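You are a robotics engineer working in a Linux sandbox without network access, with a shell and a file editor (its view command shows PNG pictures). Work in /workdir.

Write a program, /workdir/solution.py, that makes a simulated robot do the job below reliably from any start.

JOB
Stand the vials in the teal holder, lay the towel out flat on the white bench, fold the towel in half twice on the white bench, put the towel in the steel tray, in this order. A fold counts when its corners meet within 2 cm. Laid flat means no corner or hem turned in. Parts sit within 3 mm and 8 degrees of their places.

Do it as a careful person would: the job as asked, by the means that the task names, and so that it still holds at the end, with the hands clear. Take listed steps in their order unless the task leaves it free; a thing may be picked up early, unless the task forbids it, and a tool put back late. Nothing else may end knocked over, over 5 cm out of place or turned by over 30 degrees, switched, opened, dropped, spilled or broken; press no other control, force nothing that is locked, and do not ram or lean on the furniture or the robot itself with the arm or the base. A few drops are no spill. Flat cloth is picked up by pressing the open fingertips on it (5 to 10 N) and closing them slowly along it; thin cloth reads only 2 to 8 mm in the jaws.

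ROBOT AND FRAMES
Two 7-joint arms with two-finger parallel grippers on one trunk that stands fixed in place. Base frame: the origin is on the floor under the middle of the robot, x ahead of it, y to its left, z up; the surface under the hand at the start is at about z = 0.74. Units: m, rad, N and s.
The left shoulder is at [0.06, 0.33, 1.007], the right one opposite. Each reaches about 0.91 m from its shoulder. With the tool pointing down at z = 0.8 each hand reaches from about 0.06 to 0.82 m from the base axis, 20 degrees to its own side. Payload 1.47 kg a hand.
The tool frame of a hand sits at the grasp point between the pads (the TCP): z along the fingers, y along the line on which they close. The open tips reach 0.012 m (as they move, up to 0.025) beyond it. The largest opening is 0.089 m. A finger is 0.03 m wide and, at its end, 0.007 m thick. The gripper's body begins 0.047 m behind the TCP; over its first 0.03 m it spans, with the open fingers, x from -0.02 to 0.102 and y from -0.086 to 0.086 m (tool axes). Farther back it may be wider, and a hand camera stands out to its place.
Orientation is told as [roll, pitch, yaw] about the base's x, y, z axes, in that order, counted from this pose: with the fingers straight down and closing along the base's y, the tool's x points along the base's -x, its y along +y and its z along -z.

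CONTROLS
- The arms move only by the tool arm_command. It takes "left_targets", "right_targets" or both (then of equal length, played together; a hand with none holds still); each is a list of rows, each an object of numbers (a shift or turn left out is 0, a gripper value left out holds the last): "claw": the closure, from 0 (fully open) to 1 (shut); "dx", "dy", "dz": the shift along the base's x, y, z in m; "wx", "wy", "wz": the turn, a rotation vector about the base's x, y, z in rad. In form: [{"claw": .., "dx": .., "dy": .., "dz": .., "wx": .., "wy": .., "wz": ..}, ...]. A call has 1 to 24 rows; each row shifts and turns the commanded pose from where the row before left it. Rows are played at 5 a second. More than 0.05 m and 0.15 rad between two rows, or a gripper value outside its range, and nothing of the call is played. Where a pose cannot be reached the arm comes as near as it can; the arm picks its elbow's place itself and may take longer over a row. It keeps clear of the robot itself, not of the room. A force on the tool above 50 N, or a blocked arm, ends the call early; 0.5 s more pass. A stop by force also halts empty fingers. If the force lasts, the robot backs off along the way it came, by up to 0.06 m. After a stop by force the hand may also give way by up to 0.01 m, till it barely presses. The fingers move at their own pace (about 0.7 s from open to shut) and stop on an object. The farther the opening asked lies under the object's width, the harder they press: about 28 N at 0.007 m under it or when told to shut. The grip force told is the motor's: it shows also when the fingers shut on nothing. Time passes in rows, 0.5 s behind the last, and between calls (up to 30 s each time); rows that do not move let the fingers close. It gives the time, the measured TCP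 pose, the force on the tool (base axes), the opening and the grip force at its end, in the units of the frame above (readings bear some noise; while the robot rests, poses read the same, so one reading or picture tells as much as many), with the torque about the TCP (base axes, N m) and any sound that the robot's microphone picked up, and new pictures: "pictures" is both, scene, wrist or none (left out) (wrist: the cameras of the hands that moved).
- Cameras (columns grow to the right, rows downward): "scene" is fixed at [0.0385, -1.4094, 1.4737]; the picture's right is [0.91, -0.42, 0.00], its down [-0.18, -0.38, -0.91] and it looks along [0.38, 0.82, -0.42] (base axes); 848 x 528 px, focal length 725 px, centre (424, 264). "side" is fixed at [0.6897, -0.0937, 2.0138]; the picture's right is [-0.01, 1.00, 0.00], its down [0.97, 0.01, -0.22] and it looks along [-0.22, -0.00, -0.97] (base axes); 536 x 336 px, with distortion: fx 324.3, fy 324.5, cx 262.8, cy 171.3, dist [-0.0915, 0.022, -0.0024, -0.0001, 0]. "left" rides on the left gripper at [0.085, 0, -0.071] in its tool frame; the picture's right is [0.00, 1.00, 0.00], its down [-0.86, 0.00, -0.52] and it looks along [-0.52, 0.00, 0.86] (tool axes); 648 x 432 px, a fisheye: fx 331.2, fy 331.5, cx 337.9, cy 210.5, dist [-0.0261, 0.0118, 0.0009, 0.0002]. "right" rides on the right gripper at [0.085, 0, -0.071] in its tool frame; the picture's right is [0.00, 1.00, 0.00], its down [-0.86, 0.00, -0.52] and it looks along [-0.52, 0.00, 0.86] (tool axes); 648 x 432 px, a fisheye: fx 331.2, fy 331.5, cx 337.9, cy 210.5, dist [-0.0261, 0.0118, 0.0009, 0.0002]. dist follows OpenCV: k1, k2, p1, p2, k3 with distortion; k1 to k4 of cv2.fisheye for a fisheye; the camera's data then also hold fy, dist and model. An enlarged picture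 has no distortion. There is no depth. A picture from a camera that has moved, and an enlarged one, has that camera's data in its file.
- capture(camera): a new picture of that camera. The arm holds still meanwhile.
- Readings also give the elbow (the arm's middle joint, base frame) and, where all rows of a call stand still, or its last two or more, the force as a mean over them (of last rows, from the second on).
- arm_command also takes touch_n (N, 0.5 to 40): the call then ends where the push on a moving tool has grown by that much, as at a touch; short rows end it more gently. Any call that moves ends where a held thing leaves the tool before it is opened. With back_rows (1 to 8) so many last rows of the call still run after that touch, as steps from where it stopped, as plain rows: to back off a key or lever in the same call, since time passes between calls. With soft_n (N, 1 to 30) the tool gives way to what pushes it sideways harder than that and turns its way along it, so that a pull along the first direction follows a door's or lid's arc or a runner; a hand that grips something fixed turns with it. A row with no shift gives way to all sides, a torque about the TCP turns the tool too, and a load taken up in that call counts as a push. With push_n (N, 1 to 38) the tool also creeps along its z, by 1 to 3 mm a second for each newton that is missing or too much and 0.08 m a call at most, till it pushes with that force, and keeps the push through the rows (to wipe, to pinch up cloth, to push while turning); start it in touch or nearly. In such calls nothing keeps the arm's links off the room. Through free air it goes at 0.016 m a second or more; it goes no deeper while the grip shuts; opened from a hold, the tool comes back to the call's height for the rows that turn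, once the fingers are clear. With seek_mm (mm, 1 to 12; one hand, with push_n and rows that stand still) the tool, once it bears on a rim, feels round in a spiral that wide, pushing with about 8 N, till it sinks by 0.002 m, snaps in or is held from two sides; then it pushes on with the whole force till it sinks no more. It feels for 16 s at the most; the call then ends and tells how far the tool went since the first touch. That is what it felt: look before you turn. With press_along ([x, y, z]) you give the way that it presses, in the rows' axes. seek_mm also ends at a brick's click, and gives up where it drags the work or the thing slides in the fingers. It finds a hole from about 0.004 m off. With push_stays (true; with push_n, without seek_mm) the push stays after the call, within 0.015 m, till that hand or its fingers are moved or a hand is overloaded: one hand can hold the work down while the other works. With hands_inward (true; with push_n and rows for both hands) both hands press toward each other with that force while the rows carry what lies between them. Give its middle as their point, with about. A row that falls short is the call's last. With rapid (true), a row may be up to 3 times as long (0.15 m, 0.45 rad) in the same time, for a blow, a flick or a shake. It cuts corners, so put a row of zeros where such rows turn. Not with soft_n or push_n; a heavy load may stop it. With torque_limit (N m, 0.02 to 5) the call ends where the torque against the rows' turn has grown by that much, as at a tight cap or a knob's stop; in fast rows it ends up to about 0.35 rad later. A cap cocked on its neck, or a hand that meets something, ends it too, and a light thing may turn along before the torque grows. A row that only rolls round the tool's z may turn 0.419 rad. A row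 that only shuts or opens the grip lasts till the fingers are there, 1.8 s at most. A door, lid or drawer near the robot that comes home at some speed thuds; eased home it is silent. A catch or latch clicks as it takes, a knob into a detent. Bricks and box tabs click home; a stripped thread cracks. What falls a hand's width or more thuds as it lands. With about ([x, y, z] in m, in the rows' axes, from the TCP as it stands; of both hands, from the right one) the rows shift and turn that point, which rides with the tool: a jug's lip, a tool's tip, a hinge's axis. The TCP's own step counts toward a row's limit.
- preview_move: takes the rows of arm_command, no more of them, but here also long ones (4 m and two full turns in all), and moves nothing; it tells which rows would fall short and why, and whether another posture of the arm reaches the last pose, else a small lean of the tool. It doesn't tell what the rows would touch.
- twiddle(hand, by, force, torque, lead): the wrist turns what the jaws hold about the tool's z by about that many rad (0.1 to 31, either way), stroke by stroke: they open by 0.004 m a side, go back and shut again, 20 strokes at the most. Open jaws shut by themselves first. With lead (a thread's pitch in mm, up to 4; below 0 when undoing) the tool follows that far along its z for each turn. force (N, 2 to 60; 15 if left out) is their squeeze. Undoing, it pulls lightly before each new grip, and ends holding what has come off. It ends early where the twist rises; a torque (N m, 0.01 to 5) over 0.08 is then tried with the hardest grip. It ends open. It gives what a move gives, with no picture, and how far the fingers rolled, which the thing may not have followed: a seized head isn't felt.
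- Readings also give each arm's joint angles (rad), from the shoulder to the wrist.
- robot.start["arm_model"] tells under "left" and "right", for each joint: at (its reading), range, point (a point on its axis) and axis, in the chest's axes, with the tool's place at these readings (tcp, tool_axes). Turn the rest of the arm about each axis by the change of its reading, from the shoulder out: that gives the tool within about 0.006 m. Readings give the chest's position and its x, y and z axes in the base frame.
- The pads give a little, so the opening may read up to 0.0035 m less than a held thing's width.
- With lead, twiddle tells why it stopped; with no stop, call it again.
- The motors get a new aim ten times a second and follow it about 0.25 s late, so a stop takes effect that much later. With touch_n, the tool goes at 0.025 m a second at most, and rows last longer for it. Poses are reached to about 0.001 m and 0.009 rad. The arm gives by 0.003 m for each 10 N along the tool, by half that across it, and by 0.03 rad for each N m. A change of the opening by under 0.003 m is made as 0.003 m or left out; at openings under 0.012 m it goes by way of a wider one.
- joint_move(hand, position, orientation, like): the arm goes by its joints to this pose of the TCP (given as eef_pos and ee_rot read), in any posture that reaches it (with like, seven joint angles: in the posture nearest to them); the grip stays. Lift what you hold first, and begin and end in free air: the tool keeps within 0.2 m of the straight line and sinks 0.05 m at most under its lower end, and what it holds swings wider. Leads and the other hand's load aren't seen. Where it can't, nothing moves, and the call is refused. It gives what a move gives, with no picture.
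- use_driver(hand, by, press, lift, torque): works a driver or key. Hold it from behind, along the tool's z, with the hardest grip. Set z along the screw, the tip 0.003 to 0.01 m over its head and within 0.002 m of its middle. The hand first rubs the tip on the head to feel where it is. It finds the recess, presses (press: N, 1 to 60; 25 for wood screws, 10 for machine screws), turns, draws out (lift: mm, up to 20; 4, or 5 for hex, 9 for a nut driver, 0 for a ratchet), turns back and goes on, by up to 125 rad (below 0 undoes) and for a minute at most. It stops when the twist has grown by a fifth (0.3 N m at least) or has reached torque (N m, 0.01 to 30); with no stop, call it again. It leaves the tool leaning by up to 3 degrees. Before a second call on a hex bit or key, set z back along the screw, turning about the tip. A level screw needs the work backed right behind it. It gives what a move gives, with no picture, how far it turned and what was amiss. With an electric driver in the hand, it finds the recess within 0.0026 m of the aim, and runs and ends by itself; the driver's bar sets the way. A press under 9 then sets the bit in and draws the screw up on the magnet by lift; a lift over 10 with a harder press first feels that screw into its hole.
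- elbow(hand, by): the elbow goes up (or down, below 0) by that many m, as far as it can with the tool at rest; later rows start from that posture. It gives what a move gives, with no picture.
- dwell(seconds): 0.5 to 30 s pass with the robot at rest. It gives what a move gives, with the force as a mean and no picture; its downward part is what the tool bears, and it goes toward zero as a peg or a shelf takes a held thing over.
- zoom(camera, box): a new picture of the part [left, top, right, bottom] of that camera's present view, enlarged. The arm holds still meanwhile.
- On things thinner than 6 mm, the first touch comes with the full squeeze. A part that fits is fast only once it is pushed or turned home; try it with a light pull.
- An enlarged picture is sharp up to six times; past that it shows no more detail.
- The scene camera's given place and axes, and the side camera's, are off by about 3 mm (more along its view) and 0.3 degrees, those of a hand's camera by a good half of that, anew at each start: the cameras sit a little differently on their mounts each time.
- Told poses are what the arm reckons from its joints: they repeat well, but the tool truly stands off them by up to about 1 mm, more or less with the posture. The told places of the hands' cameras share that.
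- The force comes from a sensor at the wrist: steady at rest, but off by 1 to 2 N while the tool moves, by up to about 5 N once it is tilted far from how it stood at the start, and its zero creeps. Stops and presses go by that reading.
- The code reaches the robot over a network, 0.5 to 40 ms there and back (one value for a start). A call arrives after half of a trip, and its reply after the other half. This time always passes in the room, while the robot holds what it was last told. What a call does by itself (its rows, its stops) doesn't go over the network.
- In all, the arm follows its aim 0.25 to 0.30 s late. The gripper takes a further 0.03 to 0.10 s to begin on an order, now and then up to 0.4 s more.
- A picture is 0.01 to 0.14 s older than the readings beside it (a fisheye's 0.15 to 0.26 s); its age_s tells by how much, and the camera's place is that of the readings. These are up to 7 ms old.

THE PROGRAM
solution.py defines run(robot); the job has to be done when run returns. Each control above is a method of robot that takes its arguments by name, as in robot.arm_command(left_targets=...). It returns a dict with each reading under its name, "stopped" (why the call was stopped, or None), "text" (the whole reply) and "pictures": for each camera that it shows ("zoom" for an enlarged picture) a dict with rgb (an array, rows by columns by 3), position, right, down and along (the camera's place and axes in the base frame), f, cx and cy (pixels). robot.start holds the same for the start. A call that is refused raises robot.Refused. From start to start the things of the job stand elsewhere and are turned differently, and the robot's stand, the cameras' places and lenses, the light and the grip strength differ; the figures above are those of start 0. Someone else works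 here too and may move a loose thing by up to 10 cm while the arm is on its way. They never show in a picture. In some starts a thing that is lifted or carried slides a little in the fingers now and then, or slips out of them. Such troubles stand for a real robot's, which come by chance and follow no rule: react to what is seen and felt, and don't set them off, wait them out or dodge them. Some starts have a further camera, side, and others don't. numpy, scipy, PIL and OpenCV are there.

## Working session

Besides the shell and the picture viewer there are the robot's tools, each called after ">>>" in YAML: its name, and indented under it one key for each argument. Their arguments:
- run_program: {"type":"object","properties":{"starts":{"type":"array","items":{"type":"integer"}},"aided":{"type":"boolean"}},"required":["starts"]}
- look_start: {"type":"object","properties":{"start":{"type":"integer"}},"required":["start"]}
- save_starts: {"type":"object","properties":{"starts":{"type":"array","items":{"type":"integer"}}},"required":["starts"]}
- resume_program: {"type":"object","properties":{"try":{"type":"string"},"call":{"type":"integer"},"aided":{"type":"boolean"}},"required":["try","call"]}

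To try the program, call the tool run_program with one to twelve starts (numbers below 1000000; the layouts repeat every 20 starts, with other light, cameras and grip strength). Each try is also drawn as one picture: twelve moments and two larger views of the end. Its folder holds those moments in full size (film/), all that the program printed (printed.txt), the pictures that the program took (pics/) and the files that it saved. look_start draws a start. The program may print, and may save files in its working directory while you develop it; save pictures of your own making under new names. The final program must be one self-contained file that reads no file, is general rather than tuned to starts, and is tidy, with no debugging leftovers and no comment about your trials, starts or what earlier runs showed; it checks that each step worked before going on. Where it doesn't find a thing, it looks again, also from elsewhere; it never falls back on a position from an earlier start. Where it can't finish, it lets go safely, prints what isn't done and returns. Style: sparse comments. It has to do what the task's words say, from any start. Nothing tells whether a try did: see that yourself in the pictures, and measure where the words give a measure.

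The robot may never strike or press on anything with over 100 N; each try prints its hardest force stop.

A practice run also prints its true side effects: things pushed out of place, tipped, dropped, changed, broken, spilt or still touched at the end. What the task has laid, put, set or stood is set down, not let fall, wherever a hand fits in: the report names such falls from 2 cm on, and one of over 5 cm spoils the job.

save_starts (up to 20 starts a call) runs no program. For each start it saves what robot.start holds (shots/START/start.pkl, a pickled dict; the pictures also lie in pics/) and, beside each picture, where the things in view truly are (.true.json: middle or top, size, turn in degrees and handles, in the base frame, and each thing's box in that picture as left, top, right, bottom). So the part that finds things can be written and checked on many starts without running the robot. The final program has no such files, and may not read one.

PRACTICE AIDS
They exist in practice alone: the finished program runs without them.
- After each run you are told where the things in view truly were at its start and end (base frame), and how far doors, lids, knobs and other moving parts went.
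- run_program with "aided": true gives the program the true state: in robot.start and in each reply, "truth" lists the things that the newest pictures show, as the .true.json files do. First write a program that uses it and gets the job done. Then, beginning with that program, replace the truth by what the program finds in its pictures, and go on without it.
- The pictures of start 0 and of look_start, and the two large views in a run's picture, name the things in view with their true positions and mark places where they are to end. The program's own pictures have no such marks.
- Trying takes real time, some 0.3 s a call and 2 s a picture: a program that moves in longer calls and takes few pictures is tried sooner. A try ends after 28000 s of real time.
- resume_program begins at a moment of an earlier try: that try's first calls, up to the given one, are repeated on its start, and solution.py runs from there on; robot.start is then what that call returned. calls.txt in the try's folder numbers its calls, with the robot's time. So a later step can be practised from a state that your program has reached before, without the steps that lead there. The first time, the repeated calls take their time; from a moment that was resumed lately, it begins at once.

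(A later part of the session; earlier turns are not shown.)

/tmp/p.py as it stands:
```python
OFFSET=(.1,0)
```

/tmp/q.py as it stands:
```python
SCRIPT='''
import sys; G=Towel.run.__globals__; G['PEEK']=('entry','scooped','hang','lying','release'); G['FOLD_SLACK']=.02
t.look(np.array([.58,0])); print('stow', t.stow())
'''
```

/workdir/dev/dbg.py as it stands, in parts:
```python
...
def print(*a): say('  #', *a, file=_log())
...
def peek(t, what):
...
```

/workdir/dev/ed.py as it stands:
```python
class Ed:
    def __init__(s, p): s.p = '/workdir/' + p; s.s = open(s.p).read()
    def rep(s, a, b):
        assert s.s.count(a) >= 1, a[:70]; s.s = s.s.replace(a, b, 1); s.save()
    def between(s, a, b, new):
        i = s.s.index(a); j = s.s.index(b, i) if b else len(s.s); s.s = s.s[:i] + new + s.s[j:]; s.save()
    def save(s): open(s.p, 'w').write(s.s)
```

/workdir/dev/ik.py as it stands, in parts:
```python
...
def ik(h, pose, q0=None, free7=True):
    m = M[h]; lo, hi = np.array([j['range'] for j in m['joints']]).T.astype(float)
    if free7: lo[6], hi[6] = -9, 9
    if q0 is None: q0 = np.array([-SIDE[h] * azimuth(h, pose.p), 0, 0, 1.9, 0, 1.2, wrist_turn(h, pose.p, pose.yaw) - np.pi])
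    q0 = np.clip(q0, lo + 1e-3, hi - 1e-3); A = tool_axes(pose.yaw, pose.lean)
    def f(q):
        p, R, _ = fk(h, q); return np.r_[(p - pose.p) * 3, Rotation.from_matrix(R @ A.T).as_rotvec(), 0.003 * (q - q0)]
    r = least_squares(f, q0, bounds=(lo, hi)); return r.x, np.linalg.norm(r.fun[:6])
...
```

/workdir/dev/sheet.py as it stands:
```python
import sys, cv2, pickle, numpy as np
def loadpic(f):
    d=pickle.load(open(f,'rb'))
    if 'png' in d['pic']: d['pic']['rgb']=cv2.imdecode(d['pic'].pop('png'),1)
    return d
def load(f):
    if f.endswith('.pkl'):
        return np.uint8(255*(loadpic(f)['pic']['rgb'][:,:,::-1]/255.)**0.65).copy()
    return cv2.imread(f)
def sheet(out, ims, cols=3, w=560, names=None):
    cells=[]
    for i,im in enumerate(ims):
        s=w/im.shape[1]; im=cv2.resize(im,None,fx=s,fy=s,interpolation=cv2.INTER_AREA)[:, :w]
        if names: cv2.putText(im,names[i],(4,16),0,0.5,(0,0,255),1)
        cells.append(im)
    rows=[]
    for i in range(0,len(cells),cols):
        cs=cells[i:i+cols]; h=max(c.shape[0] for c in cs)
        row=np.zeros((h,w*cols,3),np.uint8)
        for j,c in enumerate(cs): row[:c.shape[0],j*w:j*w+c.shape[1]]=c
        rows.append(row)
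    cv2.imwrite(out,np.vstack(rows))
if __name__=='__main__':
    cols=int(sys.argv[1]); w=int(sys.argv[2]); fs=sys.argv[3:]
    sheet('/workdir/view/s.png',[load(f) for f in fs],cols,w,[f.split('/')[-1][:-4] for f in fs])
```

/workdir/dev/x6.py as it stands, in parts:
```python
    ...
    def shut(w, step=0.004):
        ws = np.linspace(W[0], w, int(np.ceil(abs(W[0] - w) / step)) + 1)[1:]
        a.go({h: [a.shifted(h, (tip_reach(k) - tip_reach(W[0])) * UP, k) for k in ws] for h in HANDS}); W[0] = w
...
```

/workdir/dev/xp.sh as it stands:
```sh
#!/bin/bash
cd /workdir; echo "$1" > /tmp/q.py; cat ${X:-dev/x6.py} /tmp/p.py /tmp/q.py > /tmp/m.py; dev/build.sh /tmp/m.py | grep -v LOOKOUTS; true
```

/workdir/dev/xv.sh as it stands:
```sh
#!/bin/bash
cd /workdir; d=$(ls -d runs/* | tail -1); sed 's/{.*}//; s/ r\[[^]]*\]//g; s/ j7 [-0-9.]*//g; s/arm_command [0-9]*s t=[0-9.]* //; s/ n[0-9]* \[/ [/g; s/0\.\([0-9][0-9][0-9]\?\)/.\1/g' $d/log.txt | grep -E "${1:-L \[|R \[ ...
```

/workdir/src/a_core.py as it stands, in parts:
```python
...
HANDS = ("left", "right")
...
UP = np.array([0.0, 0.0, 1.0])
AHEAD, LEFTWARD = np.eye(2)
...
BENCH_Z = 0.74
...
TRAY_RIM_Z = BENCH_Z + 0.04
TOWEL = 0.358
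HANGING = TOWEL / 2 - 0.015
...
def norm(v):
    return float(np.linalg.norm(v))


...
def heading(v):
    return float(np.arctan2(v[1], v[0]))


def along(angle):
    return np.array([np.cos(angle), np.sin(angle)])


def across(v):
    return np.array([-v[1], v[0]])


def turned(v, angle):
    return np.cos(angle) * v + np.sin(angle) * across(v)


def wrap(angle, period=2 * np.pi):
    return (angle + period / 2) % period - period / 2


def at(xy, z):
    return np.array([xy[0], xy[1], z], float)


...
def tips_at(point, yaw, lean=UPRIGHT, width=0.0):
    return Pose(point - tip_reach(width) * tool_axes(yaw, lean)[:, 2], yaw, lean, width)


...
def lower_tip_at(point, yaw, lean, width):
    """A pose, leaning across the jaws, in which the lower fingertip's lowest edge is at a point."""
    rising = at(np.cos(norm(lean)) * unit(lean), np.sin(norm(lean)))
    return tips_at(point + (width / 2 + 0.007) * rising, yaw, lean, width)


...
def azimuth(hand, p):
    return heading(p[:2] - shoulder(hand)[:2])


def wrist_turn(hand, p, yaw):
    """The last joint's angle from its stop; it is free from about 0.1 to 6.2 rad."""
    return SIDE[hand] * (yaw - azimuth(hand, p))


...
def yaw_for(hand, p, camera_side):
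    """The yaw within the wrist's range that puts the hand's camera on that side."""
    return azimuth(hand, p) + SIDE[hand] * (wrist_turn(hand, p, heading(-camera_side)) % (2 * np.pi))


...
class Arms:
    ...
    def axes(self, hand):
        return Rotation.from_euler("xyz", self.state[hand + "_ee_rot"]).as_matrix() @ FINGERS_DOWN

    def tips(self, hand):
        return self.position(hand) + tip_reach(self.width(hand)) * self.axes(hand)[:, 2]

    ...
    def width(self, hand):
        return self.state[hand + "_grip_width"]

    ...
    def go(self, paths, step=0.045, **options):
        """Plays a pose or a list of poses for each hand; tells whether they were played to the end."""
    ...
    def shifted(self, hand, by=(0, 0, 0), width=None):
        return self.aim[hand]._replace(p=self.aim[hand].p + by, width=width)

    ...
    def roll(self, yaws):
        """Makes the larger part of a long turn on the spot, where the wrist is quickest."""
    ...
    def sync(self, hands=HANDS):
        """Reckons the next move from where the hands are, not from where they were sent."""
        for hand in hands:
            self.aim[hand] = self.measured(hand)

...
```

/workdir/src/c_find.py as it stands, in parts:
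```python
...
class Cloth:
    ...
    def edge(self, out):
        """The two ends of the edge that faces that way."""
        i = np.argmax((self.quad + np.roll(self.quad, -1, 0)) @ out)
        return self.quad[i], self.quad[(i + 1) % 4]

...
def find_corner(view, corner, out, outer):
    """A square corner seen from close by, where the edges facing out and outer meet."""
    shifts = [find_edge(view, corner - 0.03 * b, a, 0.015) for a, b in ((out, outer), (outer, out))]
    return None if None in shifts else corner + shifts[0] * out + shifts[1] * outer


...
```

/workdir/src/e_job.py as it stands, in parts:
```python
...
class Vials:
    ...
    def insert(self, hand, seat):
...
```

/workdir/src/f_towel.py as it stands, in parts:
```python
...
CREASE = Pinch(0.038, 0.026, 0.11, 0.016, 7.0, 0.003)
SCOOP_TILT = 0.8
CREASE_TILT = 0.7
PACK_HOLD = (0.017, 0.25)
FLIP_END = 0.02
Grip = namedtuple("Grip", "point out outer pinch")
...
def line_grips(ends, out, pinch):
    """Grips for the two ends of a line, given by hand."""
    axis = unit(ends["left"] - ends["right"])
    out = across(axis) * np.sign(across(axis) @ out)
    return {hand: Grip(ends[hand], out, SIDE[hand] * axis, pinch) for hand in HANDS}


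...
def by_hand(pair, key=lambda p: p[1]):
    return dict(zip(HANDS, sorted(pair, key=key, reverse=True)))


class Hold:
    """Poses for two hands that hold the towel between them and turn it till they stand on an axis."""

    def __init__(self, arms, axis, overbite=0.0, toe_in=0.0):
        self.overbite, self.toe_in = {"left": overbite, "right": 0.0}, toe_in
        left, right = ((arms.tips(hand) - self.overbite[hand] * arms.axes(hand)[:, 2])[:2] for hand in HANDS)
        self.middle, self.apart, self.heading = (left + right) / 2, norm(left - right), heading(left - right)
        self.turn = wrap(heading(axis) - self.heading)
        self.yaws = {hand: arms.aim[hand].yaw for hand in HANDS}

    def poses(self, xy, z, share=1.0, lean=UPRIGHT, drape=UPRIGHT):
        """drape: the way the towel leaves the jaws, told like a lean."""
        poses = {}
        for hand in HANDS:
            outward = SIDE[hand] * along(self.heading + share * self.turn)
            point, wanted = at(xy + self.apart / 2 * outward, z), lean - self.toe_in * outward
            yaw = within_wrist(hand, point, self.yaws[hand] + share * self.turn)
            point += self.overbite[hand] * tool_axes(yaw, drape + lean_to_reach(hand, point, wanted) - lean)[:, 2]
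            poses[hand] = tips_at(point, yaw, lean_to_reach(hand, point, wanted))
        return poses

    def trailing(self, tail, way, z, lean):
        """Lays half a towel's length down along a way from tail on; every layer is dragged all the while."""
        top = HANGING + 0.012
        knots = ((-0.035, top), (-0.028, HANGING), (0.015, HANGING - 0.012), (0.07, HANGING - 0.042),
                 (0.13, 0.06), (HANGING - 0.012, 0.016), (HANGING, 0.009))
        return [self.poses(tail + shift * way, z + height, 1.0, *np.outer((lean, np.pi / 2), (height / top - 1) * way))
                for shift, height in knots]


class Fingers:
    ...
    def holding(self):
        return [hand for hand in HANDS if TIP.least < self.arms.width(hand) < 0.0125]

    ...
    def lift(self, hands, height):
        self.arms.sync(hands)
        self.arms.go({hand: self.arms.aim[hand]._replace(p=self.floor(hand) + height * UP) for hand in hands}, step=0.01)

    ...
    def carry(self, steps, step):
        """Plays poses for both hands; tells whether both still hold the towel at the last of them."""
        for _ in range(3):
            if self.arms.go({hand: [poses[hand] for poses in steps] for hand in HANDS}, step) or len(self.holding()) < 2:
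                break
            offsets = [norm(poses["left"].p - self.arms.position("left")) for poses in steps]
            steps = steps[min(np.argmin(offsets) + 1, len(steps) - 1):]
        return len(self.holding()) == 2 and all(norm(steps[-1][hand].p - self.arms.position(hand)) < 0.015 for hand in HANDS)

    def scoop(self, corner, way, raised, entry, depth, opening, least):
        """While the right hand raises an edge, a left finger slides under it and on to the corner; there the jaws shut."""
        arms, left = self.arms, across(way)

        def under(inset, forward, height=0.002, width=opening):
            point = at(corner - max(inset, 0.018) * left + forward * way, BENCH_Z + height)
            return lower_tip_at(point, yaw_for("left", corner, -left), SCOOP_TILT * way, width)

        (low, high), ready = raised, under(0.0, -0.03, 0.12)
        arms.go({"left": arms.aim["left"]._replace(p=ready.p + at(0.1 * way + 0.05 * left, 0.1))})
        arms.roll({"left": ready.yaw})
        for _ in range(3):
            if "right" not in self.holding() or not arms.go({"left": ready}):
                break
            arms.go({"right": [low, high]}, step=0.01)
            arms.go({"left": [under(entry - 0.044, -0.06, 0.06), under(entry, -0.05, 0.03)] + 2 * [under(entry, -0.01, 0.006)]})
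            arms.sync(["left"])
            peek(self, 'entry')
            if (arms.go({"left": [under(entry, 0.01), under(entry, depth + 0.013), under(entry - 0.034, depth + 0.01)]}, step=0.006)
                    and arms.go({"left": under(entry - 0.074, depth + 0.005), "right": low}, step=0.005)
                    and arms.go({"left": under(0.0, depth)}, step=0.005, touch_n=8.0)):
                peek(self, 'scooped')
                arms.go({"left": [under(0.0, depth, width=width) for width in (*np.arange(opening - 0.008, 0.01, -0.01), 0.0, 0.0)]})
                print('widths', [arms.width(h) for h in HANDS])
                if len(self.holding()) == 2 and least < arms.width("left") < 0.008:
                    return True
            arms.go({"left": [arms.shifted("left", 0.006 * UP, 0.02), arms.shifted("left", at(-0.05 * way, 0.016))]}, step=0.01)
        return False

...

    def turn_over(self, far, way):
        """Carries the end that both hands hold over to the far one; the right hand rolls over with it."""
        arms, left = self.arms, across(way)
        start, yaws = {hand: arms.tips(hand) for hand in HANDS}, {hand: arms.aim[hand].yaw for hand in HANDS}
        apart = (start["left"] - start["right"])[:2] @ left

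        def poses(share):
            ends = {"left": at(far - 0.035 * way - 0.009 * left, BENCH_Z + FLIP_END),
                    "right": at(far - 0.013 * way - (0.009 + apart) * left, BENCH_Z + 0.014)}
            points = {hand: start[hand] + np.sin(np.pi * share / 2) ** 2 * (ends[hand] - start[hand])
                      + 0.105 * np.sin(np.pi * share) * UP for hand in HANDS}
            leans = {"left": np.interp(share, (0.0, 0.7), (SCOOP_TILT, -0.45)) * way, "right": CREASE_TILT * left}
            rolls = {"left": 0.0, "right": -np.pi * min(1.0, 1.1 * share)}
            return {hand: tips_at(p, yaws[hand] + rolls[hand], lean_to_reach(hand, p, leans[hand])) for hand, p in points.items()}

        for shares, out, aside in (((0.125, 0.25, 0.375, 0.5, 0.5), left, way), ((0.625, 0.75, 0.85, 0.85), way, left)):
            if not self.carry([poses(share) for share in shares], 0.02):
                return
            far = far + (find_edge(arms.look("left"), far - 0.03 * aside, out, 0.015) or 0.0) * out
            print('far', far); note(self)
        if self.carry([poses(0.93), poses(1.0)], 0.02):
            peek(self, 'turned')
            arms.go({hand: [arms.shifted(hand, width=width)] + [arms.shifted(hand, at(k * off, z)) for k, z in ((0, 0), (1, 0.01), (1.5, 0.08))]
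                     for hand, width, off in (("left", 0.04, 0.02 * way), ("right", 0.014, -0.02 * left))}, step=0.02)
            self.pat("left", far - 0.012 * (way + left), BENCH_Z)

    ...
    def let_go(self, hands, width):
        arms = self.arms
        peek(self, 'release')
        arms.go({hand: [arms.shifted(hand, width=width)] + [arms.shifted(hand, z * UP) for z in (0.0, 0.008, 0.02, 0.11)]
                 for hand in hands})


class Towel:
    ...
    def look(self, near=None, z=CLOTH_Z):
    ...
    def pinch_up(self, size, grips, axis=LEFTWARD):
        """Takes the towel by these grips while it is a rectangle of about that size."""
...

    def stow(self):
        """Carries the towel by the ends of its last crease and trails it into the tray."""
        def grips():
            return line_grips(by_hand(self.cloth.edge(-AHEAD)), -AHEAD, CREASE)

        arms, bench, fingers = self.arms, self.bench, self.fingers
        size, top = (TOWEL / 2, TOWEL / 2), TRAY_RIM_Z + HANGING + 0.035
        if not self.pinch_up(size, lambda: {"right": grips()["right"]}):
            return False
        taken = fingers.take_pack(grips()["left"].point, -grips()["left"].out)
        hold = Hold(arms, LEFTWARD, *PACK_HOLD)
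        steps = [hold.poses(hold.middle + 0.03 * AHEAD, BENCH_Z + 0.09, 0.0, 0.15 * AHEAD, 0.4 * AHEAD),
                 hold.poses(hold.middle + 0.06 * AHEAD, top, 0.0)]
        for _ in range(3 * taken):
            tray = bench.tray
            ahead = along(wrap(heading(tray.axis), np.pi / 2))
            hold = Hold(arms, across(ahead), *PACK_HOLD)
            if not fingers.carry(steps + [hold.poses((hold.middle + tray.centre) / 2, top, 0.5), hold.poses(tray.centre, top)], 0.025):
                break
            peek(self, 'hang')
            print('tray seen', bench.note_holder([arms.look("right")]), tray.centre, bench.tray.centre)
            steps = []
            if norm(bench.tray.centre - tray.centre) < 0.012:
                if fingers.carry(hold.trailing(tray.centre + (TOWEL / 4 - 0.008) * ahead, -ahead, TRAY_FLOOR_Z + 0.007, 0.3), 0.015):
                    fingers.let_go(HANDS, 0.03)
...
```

```bash
cd /workdir && cat > /tmp/ik2.py <<'E'
import sys; sys.path.insert(0,'/workdir/dev')
from ik import *
print([j['range'] for j in M['left']['joints']])
for corner in ((.47,.13),(.485,.095),(.55,.10),(.58,.15),(.5,.2)):
  for hd in (0,.3):
    corner=np.array(corner); way=along(hd); left=across(way); k=turned(way,-.5)
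    def under(inset,f,h): return lower_tip_at(at(corner-inset*left+f*way,BENCH_Z+h),yaw_for('left',corner,across(k)),.8*k,.055)
    out=[]; 
    p=under(-.04,.08,.07); q=np.array([-azimuth('left',p.p),.5,0,2.4,0,-.6,wrist_turn('left',p.p,p.yaw)-np.pi])
    for a in ((-.04,.08,.07),(0,-.04,.04),(.1,-.05,.03),(.1,.04,0),(.02,.03,0)):
        q,e=ik('left',under(*a),q); out.append('%s %.3f'%(q.round(1).tolist(),e))
    print(corner,hd,*out[:3],sep=' | ')
E
python3 /tmp/ik2.py; grep -h 'strip place\|# strip ' runs/056*/log.txt | cut -c1-150
```

```text
[[-3.05433, 3.05433], [-2.02458, 2.05949], [-3.05433, 3.05433], [-0.05236, 3.15905], [-3.05433, 3.05433], [-1.65806, 3.10669], [-3.05433, 3.05433]]
[0.47 0.13] | 0 | [0.0, 0.3, 0.1, 2.6, -0.5, -0.5, 1.7] 0.000 | [0.3, 0.2, 0.2, 2.9, 0.0, -0.8, 1.5] 0.000 | [0.6, 0.4, 0.3, 2.7, 0.5, -0.8, 1.4] 0.000
[0.47 0.13] | 0.3 | [0.4, 0.2, -0.0, 2.7, 0.2, -0.6, 1.5] 0.000 | [0.7, 0.3, 0.1, 2.8, 0.7, -0.8, 1.5] 0.000 | [0.9, 0.5, 0.1, 2.4, 1.1, -0.7, 1.2] 0.000
[0.485 0.095] | 0 | [0.1, 0.3, 0.1, 2.5, -0.3, -0.5, 1.6] 0.000 | [0.4, 0.3, 0.2, 2.8, 0.2, -0.7, 1.5] 0.000 | [0.7, 0.4, 0.2, 2.6, 0.6, -0.7, 1.3] 0.000
[0.485 0.095] | 0.3 | [0.6, 0.3, -0.1, 2.6, 0.4, -0.5, 1.5] 0.000 | [0.9, 0.3, 0.0, 2.7, 0.8, -0.7, 1.4] 0.000 | [1.1, 0.5, 0.0, 2.3, 1.2, -0.6, 1.1] 0.000
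[0.55 0.1 ] | 0 | [-0.1, 0.5, 0.3, 2.3, -0.3, -0.4, 1.5] 0.000 | [0.2, 0.4, 0.3, 2.6, 0.1, -0.6, 1.4] 0.000 | [0.6, 0.5, 0.2, 2.4, 0.5, -0.6, 1.3] 0.000
[0.55 0.1 ] | 0.3 | [0.5, 0.4, -0.1, 2.4, 0.2, -0.4, 1.6] 0.000 | [0.9, 0.4, -0.1, 2.5, 0.6, -0.6, 1.5] 0.000 | [1.2, 0.6, -0.3, 2.2, 1.0, -0.4, 1.3] 0.000
[0.58 0.15] | 0 | [-0.4, 0.6, 0.5, 2.2, -0.3, -0.3, 1.4] 0.000 | [-0.2, 0.4, 0.5, 2.6, -0.0, -0.6, 1.3] 0.000 | [0.2, 0.5, 0.4, 2.4, 0.4, -0.6, 1.2] 0.000
[0.58 0.15] | 0.3 | [0.2, 0.4, 0.0, 2.3, -0.0, -0.4, 1.6] 0.000 | [0.5, 0.4, -0.0, 2.5, 0.4, -0.6, 1.5] 0.000 | [0.9, 0.6, -0.1, 2.2, 0.8, -0.5, 1.3] 0.000
[0.5 0.2] | 0 | [-0.4, 0.4, 0.3, 2.5, -0.8, -0.5, 1.8] 0.000 | [-0.2, 0.3, 0.3, 2.9, -0.3, -0.8, 1.5] 0.000 | [0.2, 0.4, 0.4, 2.8, 0.2, -0.8, 1.4] 0.000
[0.5 0.2] | 0.3 | [0.0, 0.3, 0.0, 2.6, -0.2, -0.5, 1.6] 0.000 | [0.3, 0.3, 0.2, 2.9, 0.3, -0.8, 1.5] 0.000 | [0.6, 0.4, 0.2, 2.6, 0.7, -0.7, 1.4] 0.000
  # strip place [0.49 0.01] [1. 0.]
  # strip [array([0.31 , 0.098]), array([0.6695, 0.0995]), array([ 0.6685, -0.079 ])]
  # strip place [0.49  0.026] [1. 0.]
  # strip [array([0.3  , 0.128]), array([0.668 , 0.1165]), array([ 0.6625, -0.0625])]
  # strip place [0.49 0.01] [1. 0.]
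  # strip [array([0.3075, 0.0975]), array([0.6665, 0.099 ]), array([ 0.6645, -0.0765])]
  # strip place [0.494 0.01 ] [1. 0.]
  # strip [array([0.313 , 0.0995]), array([0.6705, 0.103 ]), array([ 0.6695, -0.074 ])]
  # strip place [0.49 0.01] [1. 0.]
  # strip [array([0.3075, 0.103 ]), array([0.6675, 0.102 ]), array([ 0.6655, -0.0775])]
  # strip place [0.49 0.01] [1. 0.]
  # strip [array([0.3035, 0.0985]), array([0.6695, 0.116 ]), array([ 0.6655, -0.0705])]
  # strip place [0.49  0.014] [1. 0.]
  # strip [array([0.3055, 0.0995]), array([0.6685, 0.1015]), array([ 0.6655, -0.0765])]
  # strip place [0.54 0.01] [1. 0.]
  # strip place [0.49  0.056] [0.9999 0.0161]
  # strip [array([0.3016, 0.139 ]), array([0.6626, 0.1413]), array([ 0.6693, -0.0211])]
  # strip place [0.49 0.02] [1. 0.]
  # strip [array([0.3065, 0.112 ]), array([0.6645, 0.1135]), array([ 0.664, -0.065])]
  # strip place [0.49 0.01] [1. 0.]
  # strip [array([0.306 , 0.0975]), array([0.668 , 0.0965]), array([ 0.666, -0.079])]
```

```bash
cd /workdir && python3 - <<'E'
import sys; sys.path.insert(0,'dev')
from ed import Ed
e=Ed('src/f_towel.py')
e.rep('''PACK_HOLD = (0.017, 0.25)
''','')
e.between('class Hold:','    def poses(self, xy, z','''class Scoop(namedtuple("Scoop", "corner way splay camera depth opening")):
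    """The left hand's approach to an edge that runs to the right from a corner; the cloth lies along the way."""

    def pose(self, inset, forward, height=0.002, width=None):
        point = at(self.corner - inset * across(self.way) + forward * self.way, BENCH_Z + height)
        pointing = turned(self.way, -self.splay)
        yaw = yaw_for("left", self.corner, self.camera * across(pointing))
        return lower_tip_at(point, yaw, SCOOP_TILT * pointing, self.opening if width is None else width)


class Hold:
    """Poses for two hands that hold the towel between them and turn it till they stand on an axis."""

    def __init__(self, arms, axis, scooped=False):
        self.overbite, self.toe_in = ({"left": value * scooped, "right": 0.0} for value in (0.017, 0.37))
        left, right = ((arms.tips(hand) - self.overbite[hand] * arms.axes(hand)[:, 2])[:2] for hand in HANDS)
        self.middle, self.apart, self.heading = (left + right) / 2, norm(left - right), heading(left - right)
        self.turn = wrap(heading(axis) - self.heading)
        self.yaws = {hand: arms.aim[hand].yaw + scooped * wrap(self.heading - arms.aim[hand].yaw, np.pi) for hand in HANDS}

''')
e.rep('lean - self.toe_in * outward','lean - self.toe_in[hand] * outward')
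e.between('    def scoop(self','    def turn_over','''    def scoop(self, scoop, held, raised, beside, least):
        """While the right hand raises an edge, a left finger slides under it and on to the corner; there the jaws shut."""
        arms, under, depth, (low, high) = self.arms, scoop.pose, scoop.depth, raised
        entry, end = (scoop.corner - held) @ across(scoop.way) - beside, 0.018
        for _ in range(3):
            if "right" not in self.holding():
                break
            arms.go({"right": [low, high]}, step=0.01)
            arms.go({"left": [under(entry - 0.044, -0.06, 0.05), under(entry, -0.05, 0.03)] + 2 * [under(entry, -0.01, 0.006)]})
            arms.sync(["left"])
            peek(self, 'entry')
            if (arms.go({"left": [under(entry, 0.01), under(entry, depth + 0.013), under(entry - 0.034, depth + 0.01)]}, step=0.006)
                    and arms.go({"left": under((entry + end) / 2 - 0.012, depth + 0.005), "right": low}, step=0.005)
                    and arms.go({"left": under(end, depth)}, step=0.005, touch_n=8.0)):
                peek(self, 'scooped')
                widths = *np.arange(scoop.opening - 0.008, 0.01, -0.01), 0.0, 0.0
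                arms.go({"left": [under(end, depth, width=width) for width in widths]})
                print('widths', [arms.width(h) for h in HANDS])
                if len(self.holding()) == 2 and least < arms.width("left") < 0.008:
                    return True
            arms.go({"left": [arms.shifted("left", 0.006 * UP, 0.02), arms.shifted("left", at(-0.06 * scoop.way, 0.016))]}, step=0.01)
        return False

    def take_strip(self, corner, way):
        """Both layers of the open corner for the left hand; the right hand's jaws are still round the crease."""
        arms, left = self.arms, across(way)
        arms.go({"right": arms.shifted("right", width=0.0)})
        held, yaw = arms.tips("right")[:2], arms.aim["right"].yaw
        raised = [tips_at(at(held + forward * way, BENCH_Z + height), yaw + swing, tilt * turned(left, swing))
                  for forward, height, tilt, swing in ((0.005, 0.03, CREASE_TILT, 0.0), (0.014, 0.056, 1.05, 0.25))]
        scoop = Scoop(corner, way, splay=0.0, camera=-1, depth=0.018, opening=0.08)
        ready = scoop.pose(0.018, -0.03, 0.12)
        arms.go({"left": arms.aim["left"]._replace(p=ready.p + at(0.1 * way + 0.05 * left, 0.1))})
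        arms.roll({"left": ready.yaw})
        return arms.go({"left": ready}) and self.scoop(scoop, held, raised, 0.021, 0.88 * min(arms.width("right"), 0.0024))

    def take_pack(self, corner, way):
        """All layers of the crease's open end for the left hand; the right hand holds its closed end."""
        arms, left = self.arms, across(way)
        held, yaw = arms.tips("right")[:2], arms.aim["right"].yaw
        raised = [tips_at(at(held + forward * way + 0.004 * left, BENCH_Z + height), yaw, 0.22 * way + tilt * left)
                  for forward, height, tilt in ((0.016, 0.028, 0.15), (0.028, 0.052, 0.3))]
        arms.go({"right": raised}, step=0.01)
        seen = find_corner(arms.look("left"), corner, -way, left)
        print('pack corner', corner, seen)
        if seen is None:
            return False
        scoop = Scoop(seen, way, splay=0.5, camera=1, depth=0.03, opening=0.055)
        ready = scoop.pose(-0.04, 0.08, 0.075)
        arms.swing("left", ready, (0.5, 2.4, -0.6))
        return arms.go({"left": [ready, scoop.pose(0.0, -0.04, 0.045)]}) and self.scoop(scoop, held, raised, 0.06, 0.0035)

''')
e.between('    def stow(self','        for _ in range(3 * taken)','''    def pick_up_pack(self):
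        def grips():
            return line_grips(by_hand(self.cloth.edge(-AHEAD)), -AHEAD, CREASE)

        for _ in range(3):
            if not self.pinch_up((TOWEL / 2, TOWEL / 2), lambda: {"right": grips()["right"]}):
                break
            if self.fingers.take_pack(grips()["left"].point, -grips()["left"].out):
                return True
            self.fingers.lift(["right"], 0.008)
            self.fingers.let_go(HANDS, 0.03)
            self.look()
        return False

    def stow(self):
        """Carries the towel by the ends of its last crease and trails it into the tray."""
        arms, bench, fingers = self.arms, self.bench, self.fingers
        size, top = (TOWEL / 2, TOWEL / 2), TRAY_RIM_Z + HANGING + 0.035
        if not self.pick_up_pack():
            return False
        hold = Hold(arms, LEFTWARD, scooped=True)
        steps = [hold.poses(hold.middle + 0.03 * AHEAD, BENCH_Z + 0.09, 0.0, 0.15 * AHEAD, 0.4 * AHEAD),
                 hold.poses(hold.middle + 0.06 * AHEAD, top, 0.0)]
''')
e.rep('range(3 * taken)','range(3)')
e.rep('Hold(arms, across(ahead), *PACK_HOLD)','Hold(arms, across(ahead), scooped=True)')
E
X=dev/x10.py dev/xp.sh "$(cat /tmp/q.py)"; python3 dev/mock.py 2>&1 | tail
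```

```text
unused dab
unused lift_pack
0 None done 101
11 None done 101
4 None done 101
19 10 done 128
1 60 done 184
```

>>> resume_program:
  try: "056_start364"
  call: 122
  aided: true

```text
start 364: the program ran to its end; ended at 292 s after 50 calls; force stops 0; side effects: none; picture: runs/061_start364/film.png
truly, at the start (base frame, m): spore vial middle [0.361, 0.24, 0.774], turned -90.0 degrees; spore vial middle [0.361, 0.195, 0.774], turned -90.0 degrees; spore vial middle [0.361, 0.15, 0.774], turned -90.0 degrees; towel middle [0.573, 0.19, 0.761], its own corners [[0.573, 0.168, 0.741], [0.523, 0.067, 0.75], [0.646, 0.221, 0.741], [0.596, 0.336, 0.741]], 24% lying open; white bench top [0.643, -0.105, 0.74], turned -90.0 degrees; tray top [0.527, -0.415, 0.744], turned -90.0 degrees; steel tray middle [0.509, -0.415, 0.76], turned -90.0 degrees
truly, at the end (base frame, m): spore vial middle [0.361, 0.24, 0.774], turned -90.0 degrees; spore vial middle [0.361, 0.195, 0.774], turned -90.0 degrees; spore vial middle [0.361, 0.15, 0.774], turned -90.0 degrees; towel middle [0.59, -0.015, 0.751], its own corners [[0.67, 0.071, 0.75], [0.65, 0.073, 0.756], [0.664, 0.079, 0.745], [0.664, 0.08, 0.747]], 17% lying open; white bench top [0.643, -0.105, 0.74], turned -90.0 degrees; tray top [0.527, -0.415, 0.744], turned -90.0 degrees
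```

```bash
cd /workdir && W=200 dev/xv.sh
```

```text
2 L [.5787,.1496,1.1399] F[0.1,0.2,-0.6] w.0155 g0 R [.5804,-.1503,1.1399] F[-0.3,-0.1,-0.3] w.0145 g0 
  # cloth share .257 whole 1 ragged .002 sides [.184 .18  .183 .183] missing [.008 .005 .003 .008] quad [[.498, .105], [.491, -.079], [.67, -.085], [.681, .097]]
  #   TRUE n4 open .27 top .764 [[.682, .087, .751], [.669, .089, .764], [.673, .094, .742], [.676, .095, .745]] d [4, 12, 15, 18, 21, 23]
5 R [.4956,-.0626,.851] F[-0.3,-0.1,-0.2] w.0385 g0 
  # take right [ .4908 -.079 ] [ .4923 -.077 ] -4.75 [ .1099 -.0043]
7 R [.4978,-.0612,.7667] F[0.0,0.1,1.9] w.0385 g0 
8 R [.4981,-.0612,.7666] F[-1.4,-1.2,6.3] w.0387 g1 
9 R [.4981,-.06,.7668] F[-2.3,-0.1,6.7] w.0240 g1 
10 R [.4997,-.061,.7669] F[0.7,0.4,4.5] w.0132 g3 
11 R [.4998,-.0611,.7678] F[-0.4,-1.0,7.0] w.0073 g23 
12 R [.4975,-.0625,.7971] F[0.0,-0.2,-0.4] w.0040 g28 
  # widths [.004]
13 R [.5213,-.0665,.8125] F[-0.6,-0.4,-0.6] w.0035 g27 
  # pack corner [.4979 .1051] [.5075 .0867]
15 joint_move 10s t=236.9 L [.5965,.12,.8546] F[-0.1,-0.1,-0.4] w.0155 g0 R [.5212,-.0666,.8123] F[-0.5,-0.5,-0.3] w.0035 g28 
16 L [.4748,.084,.8248] F[0.2,-0.5,-0.4] w.0545 g0 
17 R [.5207,-.0669,.8129] F[-0.3,-0.3,-0.6] w.0035 g28 
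18 L [.5001,-.0085,.7858] F[-2.8,0.0,1.1] w.0548 g0 
  #   peek entry 19 [.0548, .004]
  #   TRUE n19 open .18 top .810 [[.665, .071, .753], [.651, .071, .764], [.657, .08, .742], [.66, .081, .745]] d [4, 14, 16, 18, 23, 25]
20 L [.5533,.0266,.7819] F[-0.2,-0.2,-0.1] w.0545 g0 
21 L [.5497,.0403,.7825] F[0.1,-0.4,-0.3] w.0545 g0 R [.5082,-.0622,.7894] F[-0.4,-0.3,-0.2] w.0035 g28 
22 L [.5448,.0642,.7822] F[0.2,-0.1,-0.6] w.0545 g0 
  #   peek scooped 23 [.0545, .0035]
  #   TRUE n23 open .17 top .789 [[.673, .069, .75], [.655, .072, .757], [.666, .078, .744], [.666, .079, .747]] d [3, 13, 13, 16, 18, 20]
24 L [.527,.0748,.764] F[0.1,0.1,-0.4] w.0000 g22 
  # widths [0.0, .0035]
25 L [.467,.0769,.7801] F[-0.1,0.0,-0.7] w.0200 g0 
26 R [.5199,-.0662,.8122] F[-0.6,-0.7,-0.7] w.0035 g28 
27 L [.5011,-.0064,.7869] F[-3.5,0.1,1.9] w.0553 g0 
  #   peek entry 28 [.0553, .004]
  #   TRUE n28 open .16 top .810 [[.676, .068, .75], [.658, .071, .757], [.67, .077, .744], [.67, .079, .747]] d [4, 12, 13, 18, 19, 20]
29 L [.5529,.0257,.7817] F[-0.3,-0.1,-0.5] w.0548 g0 
30 L [.5488,.0397,.7817] F[-0.2,-0.1,-0.3] w.0548 g0 R [.5086,-.0627,.7893] F[-0.4,-0.5,0.1] w.0035 g28 
31 L [.5453,.0637,.7817] F[0.0,-0.2,-0.2] w.0548 g0 
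  #   peek scooped 32 [.0548, .0035]
  #   TRUE n32 open .16 top .785 [[.676, .068, .749], [.657, .071, .757], [.67, .077, .745], [.67, .078, .748]] d [3, 12, 12, 17, 19, 21]
33 L [.5274,.0741,.7639] F[-0.2,0.0,-0.2] w.0000 g23 
  # widths [0.0, .0035]
34 L [.4671,.0772,.779] F[0.1,0.2,-0.6] w.0200 g0 
35 R [.5214,-.0656,.8123] F[-0.4,-0.5,-0.3] w.0035 g28 
36 L [.501,-.0063,.7854] F[-3.2,0.2,1.3] w.0553 g0 
  #   peek entry 37 [.0553, .0035]
  #   TRUE n37 open .16 top .806 [[.677, .068, .748], [.658, .071, .757], [.67, .077, .745], [.671, .078, .747]] d [2, 12, 12, 18, 18, 21]
38 L [.5535,.025,.7828] F[-0.5,0.0,-0.4] w.0548 g0 
39 L [.5489,.0391,.782] F[0.0,-0.3,-0.2] w.0548 g0 R [.5092,-.0618,.7884] F[-0.5,-0.2,0.9] w.0035 g28 
40 L [.5447,.0639,.7824] F[-0.1,-0.2,-0.5] w.0548 g0 
  #   peek scooped 41 [.0548, .0035]
  #   TRUE n41 open .16 top .784 [[.677, .068, .749], [.657, .072, .757], [.67, .077, .745], [.67, .078, .747]] d [2, 12, 12, 17, 18, 22]
42 L [.5272,.0739,.7638] F[-0.1,-0.4,-0.5] w.0000 g23 
  # widths [0.0, .0035]
43 L [.4671,.0761,.78] F[-0.1,-0.3,-0.9] w.0200 g0 
44 R [.5095,-.0615,.7738] F[-0.9,-0.7,5.0] w.0035 g28 
  #   peek release 46 [.02, .0035]
  #   TRUE n46 open .17 top .779 [[.668, .07, .75], [.648, .073, .756], [.662, .079, .745], [.662, .08, .747]] d [2, 12, 12, 18, 19, 21]
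47 L [.467,.0761,.8898] F[-0.4,-0.2,-0.8] w.0300 g0 R [.5093,-.0619,.8821] F[-0.3,-0.1,0.0] w.0295 g0 
48 L [.5871,.1591,1.1403] F[-0.3,0.1,-0.2] w.0160 g0 R [.5855,-.1403,1.1394] F[-0.3,-0.1,-0.2] w.0155 g0 
  # cloth share .165 whole 1 ragged .012 sides [.199 .126 .207 .055] missing [.002 .001 .004 .022] quad [[.621, .088], [.519, -.082], [.643, -.105], [.674, 0.1]]
  #   TRUE n50 open .17 top .788 [[.67, .071, .75], [.65, .073, .756], [.664, .079, .745], [.664, .08, .747]] d [2, 11, 11, 18, 19, 21]
  # stow False
```

View /workdir/view/s.png

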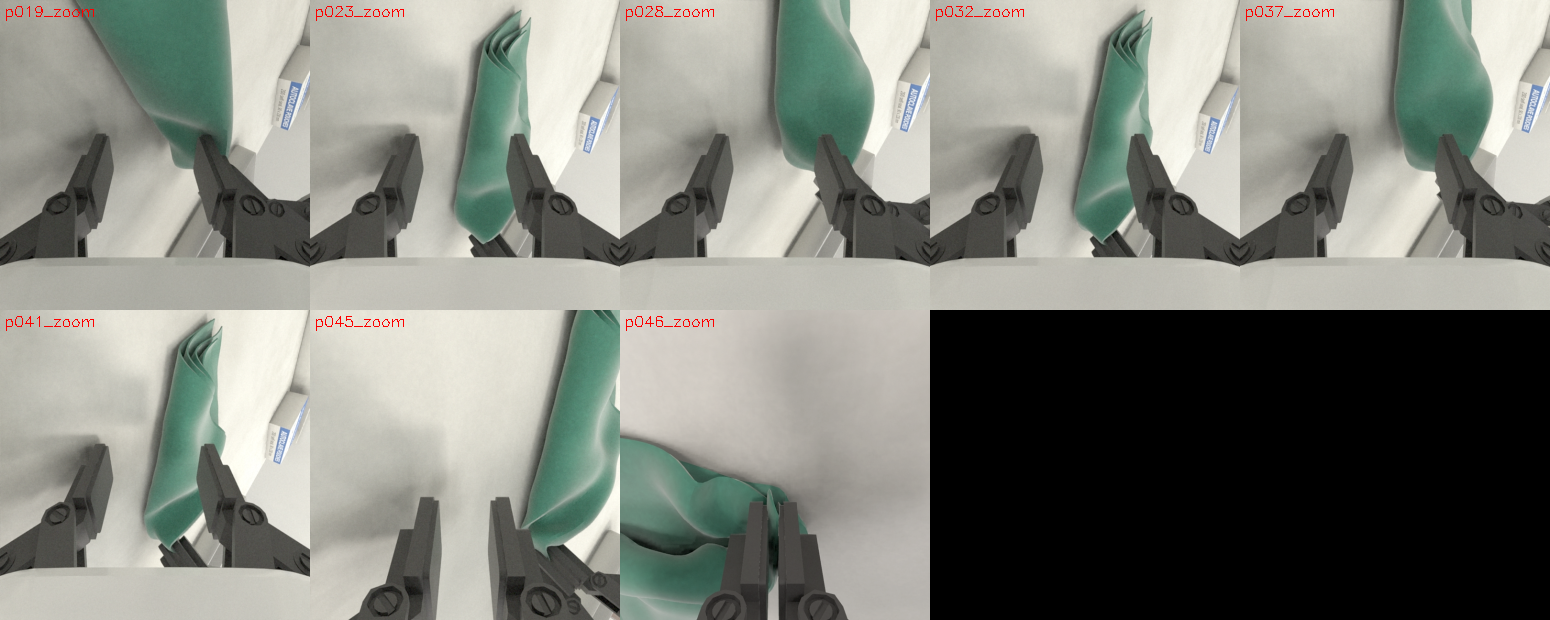

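```bash
cd /workdir && d=$(ls -d runs/061*); ls $d $d/film; python3 - <<'E'
import pickle,cv2,numpy as np,glob
def L(p): return cv2.imdecode(pickle.load(open(p,'rb'))['pic']['png'],1)[...,::-1]
a=L('/workdir/runs/061_start364/p014_left.pkl'); ims=[cv2.resize(a[100:340,160:520],(780,520))]
for n in ('p035_zoom','p038_zoom','p039_zoom'): ims.append(cv2.resize(L('/workdir/runs/057_start364/%s.pkl'%n),(780,520)))
cv2.imwrite('/workdir/view/s.png',np.vstack([np.hstack(ims[:2]),np.hstack(ims[2:])]))
E
```

```text
runs/061_start364:
calls.txt
film
film.png
log.txt
p001_scene.pkl
p003_left.pkl
p004_right.pkl
p006_right.pkl
p014_left.pkl
p019_zoom.pkl
p023_zoom.pkl
p028_zoom.pkl
p032_zoom.pkl
p037_zoom.pkl
p041_zoom.pkl
p045_zoom.pkl
p046_zoom.pkl
p049_left.pkl
p050_right.pkl
pics
printed.txt
solution.py

runs/061_start364/film:
00_222s.png
01_222s.png
02_222s.png
03_234s.png
04_246s.png
05_246s.png
06_261s.png
07_261s.png
08_276s.png
09_291s.png
10_291s.png
11_292s.png
```

View /workdir/view/s.png

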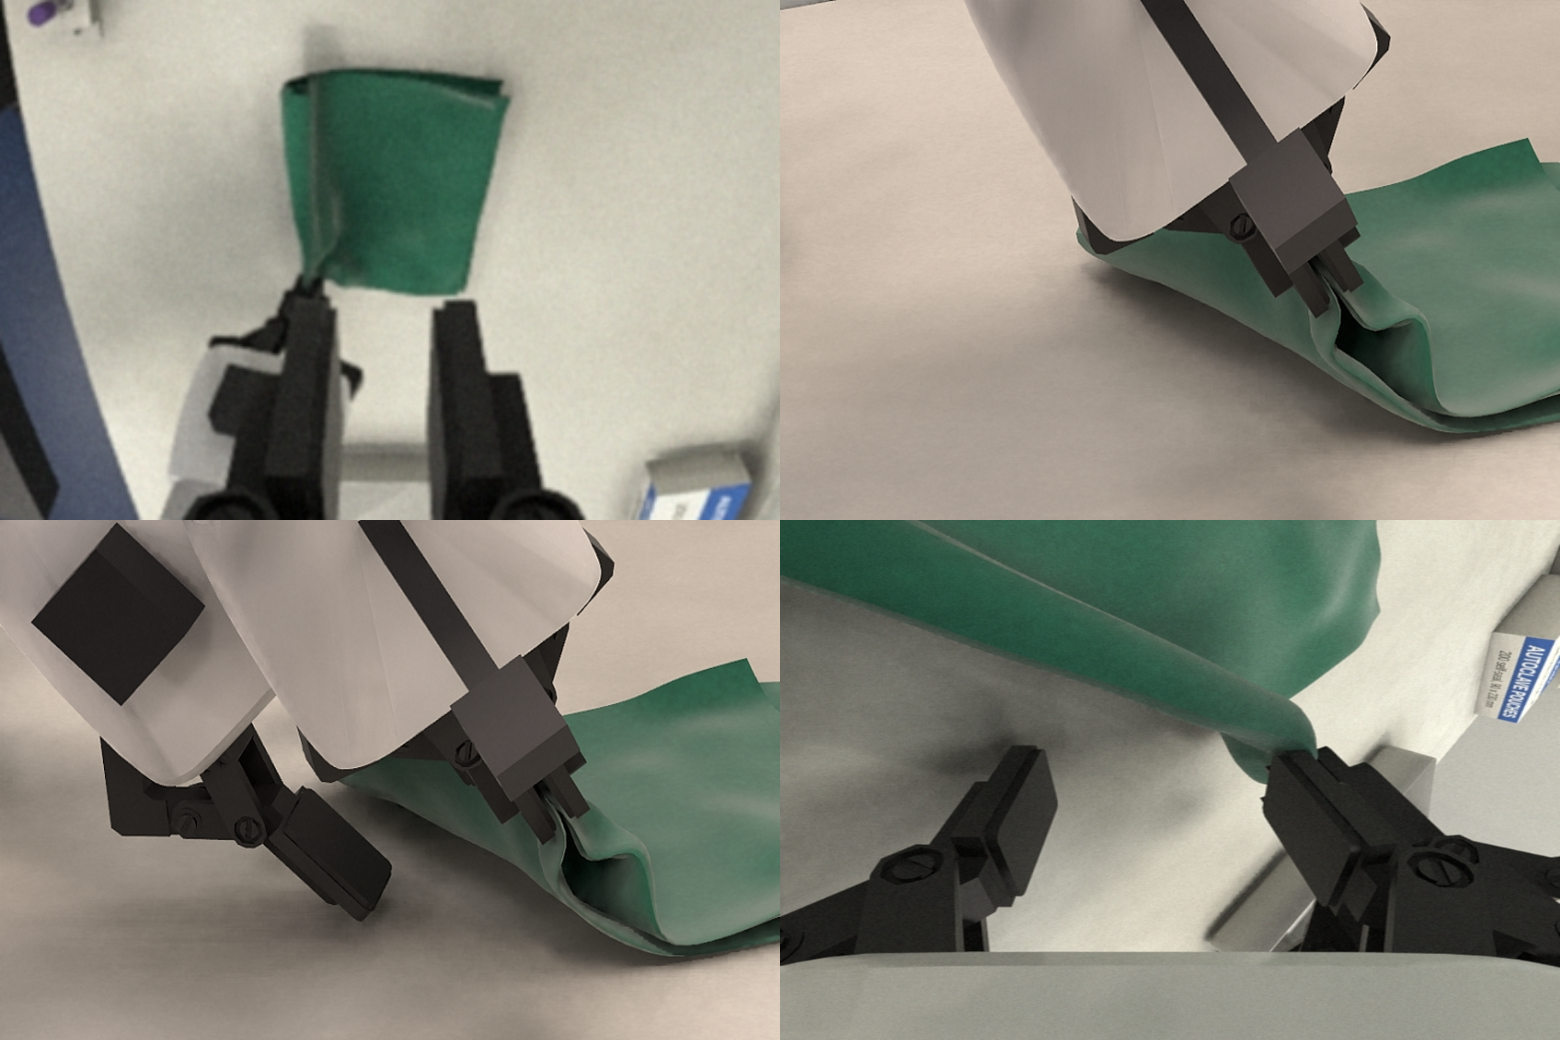

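```bash
cd /workdir; X=dev/x10.py dev/xp.sh "SCRIPT='''
t.look(np.array([.58,0]))
ends = by_hand(t.cloth.edge(-AHEAD)); left = unit(ends['left'] - ends['right']); way = -across(left)
f.take({'right': line_grips(ends, -way, CREASE)['right']})
held, yaw, corner = a.tips('right')[:2], a.aim['right'].yaw, ends['left']
p = at(corner + .075 * left + .03 * way, BENCH_Z + .03)
a.go({'left': tips_at(p, yaw_for('left', p, left), -.7 * left, .089)})
for h, fw, lw, ll in ((.03,.015,.22,.1),(.05,.028,.22,.3),(.08,.04,.22,.3),(.08,.04,.22,.55),(.11,.05,.1,.55),(.04,.025,.5,.15)):
    q = tips_at(at(held + fw * way + .004 * left, BENCH_Z + h), yaw, lw * way + ll * left)
    a.go({'right': [q, q]}, step=.01); print(np.round(a.joints('right'), 2)); a.zoom('left', [338-200, 0, 338+200, 260]); z(at((held + corner) / 2, .78))
'''"
```

```text
unused dab
unused lift_pack
```

>>> resume_program:
  try: "056_start364"
  call: 122
  aided: true

```text
start 364: the program ran to its end; ended at 245 s after 31 calls; force stops 0; side effects: ac towel is still touched; picture: runs/062_start364/film.png
truly, at the start (base frame, m): spore vial middle [0.361, 0.24, 0.774], turned -90.0 degrees; spore vial middle [0.361, 0.195, 0.774], turned -90.0 degrees; spore vial middle [0.361, 0.15, 0.774], turned -90.0 degrees; towel middle [0.573, 0.19, 0.761], its own corners [[0.573, 0.168, 0.741], [0.523, 0.067, 0.75], [0.646, 0.221, 0.741], [0.596, 0.336, 0.741]], 24% lying open; white bench top [0.643, -0.105, 0.74], turned -90.0 degrees; tray top [0.527, -0.415, 0.744], turned -90.0 degrees; steel tray middle [0.509, -0.415, 0.76], turned -90.0 degrees
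truly, at the end (base frame, m): spore vial middle [0.361, 0.24, 0.774], turned -90.0 degrees; spore vial middle [0.361, 0.195, 0.774], turned -90.0 degrees; spore vial middle [0.361, 0.15, 0.774], turned -90.0 degrees; towel middle [0.558, -0.01, 0.751], its own corners [[0.64, 0.069, 0.753], [0.626, 0.067, 0.765], [0.629, 0.076, 0.742], [0.632, 0.077, 0.745]], 20% lying open; white bench top [0.643, -0.105, 0.74], turned -90.0 degrees; tray top [0.527, -0.415, 0.744], turned -90.0 degrees; steel tray middle [0.509, -0.415, 0.76], turned -90.0 degrees; measuring flask middle [0.909, 0.295, 0.845], turned -80.0 degrees
```

```bash
cd /workdir && W=200 dev/xv.sh; d=$(ls -d runs/* | tail -1); python3 dev/sheet.py 4 390 $(ls $d/p*zoom.pkl)
```

```text
2 L [.5792,.1493,1.1401] F[0.3,-0.1,-0.4] w.0155 g0 R [.5797,-.1501,1.1402] F[-0.3,0.3,-0.1] w.0145 g0 
  # cloth share .256 whole 1 ragged .003 sides [.179 .182 .184 .182] missing [.005 .003 .008 .007] quad [[.491, -.079], [.67, -.083], [.68, .098], [.496, .103]]
  #   TRUE n4 open .27 top .764 [[.682, .087, .751], [.669, .089, .764], [.673, .094, .742], [.676, .095, .745]] d [4, 12, 15, 18, 21, 23]
5 R [.4956,-.0628,.8513] F[-0.1,-0.1,-0.1] w.0385 g0 
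  # take right [ .4914 -.079 ] [ .4935 -.0776] -4.74 [ .11   -.0025]
7 R [.4986,-.0617,.7666] F[-0.6,-0.4,1.4] w.0385 g0 
8 R [.4988,-.0617,.7665] F[-1.9,-1.6,6.1] w.0387 g1 
9 R [.4989,-.0606,.7668] F[-3.4,-0.7,8.6] w.0245 g2 
10 R [.501,-.0608,.7669] F[0.5,0.3,5.8] w.0127 g4 
11 R [.5007,-.0609,.7677] F[-0.5,-0.7,6.9] w.0080 g24 
12 R [.4989,-.062,.7971] F[0.0,-0.1,-0.5] w.0040 g28 
  # widths [.004]
13 L [.5271,.185,.779] F[-0.4,-0.2,-0.7] w.0885 g0 
14 R [.5089,-.0619,.7912] F[-0.6,-0.2,-0.2] w.0040 g28 
  # [ .26  .36  .26  2.24 -.35  .34  2.41]
  #   TRUE n16 open .23 top .788 [[.666, .073, .752], [.653, .073, .764], [.658, .081, .742], [.661, .082, .744]] d [4, 13, 15, 18, 23, 24]
17 R [.5225,-.067,.8102] F[-0.6,-0.5,-0.4] w.0040 g28 
  # [-.08  .35  .55  2.3  -.04  .21  2.05]
  #   TRUE n19 open .20 top .812 [[.666, .073, .752], [.653, .073, .764], [.658, .081, .742], [.661, .082, .745]] d [4, 12, 15, 18, 22, 24]
20 R [.5342,-.0672,.8403] F[-0.3,-0.3,-0.8] w.0040 g29 
  # [-.12  0.3   .59  2.25  0.    0.3   2.01]
  #   TRUE n22 open .19 top .841 [[.661, .074, .752], [.648, .074, .763], [.652, .081, .742], [.655, .082, .744]] d [4, 13, 15, 17, 22, 22]
23 R [.5344,-.0727,.8379] F[-0.5,-0.5,-0.6] w.0040 g28 
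  # [-.58  .47  1.02  2.33  .28  .16  1.63]
  #   TRUE n25 open .18 top .847 [[.656, .074, .751], [.643, .074, .763], [.646, .081, .741], [.649, .083, .744]] d [5, 13, 16, 18, 22, 23]
26 R [.5473,-.0729,.868] F[-0.9,-0.5,-0.7] w.0040 g28 
  # [-.59  .44  1.    2.18  .27  .44  1.68]
  #   TRUE n28 open .15 top .877 [[.638, .068, .75], [.626, .068, .763], [.626, .075, .742], [.629, .076, .744]] d [4, 13, 16, 18, 21, 22]
29 R [.5129,-.0634,.7987] F[-0.4,-0.3,-0.2] w.0035 g29 
  # [ 1.05  .37 -.55  2.42 -.42 -0.1   2.6 ]
  #   TRUE n31 open .20 top .798 [[.64, .069, .753], [.626, .067, .765], [.629, .076, .742], [.632, .077, .745]] d [4, 14, 17, 19, 23, 25]
```

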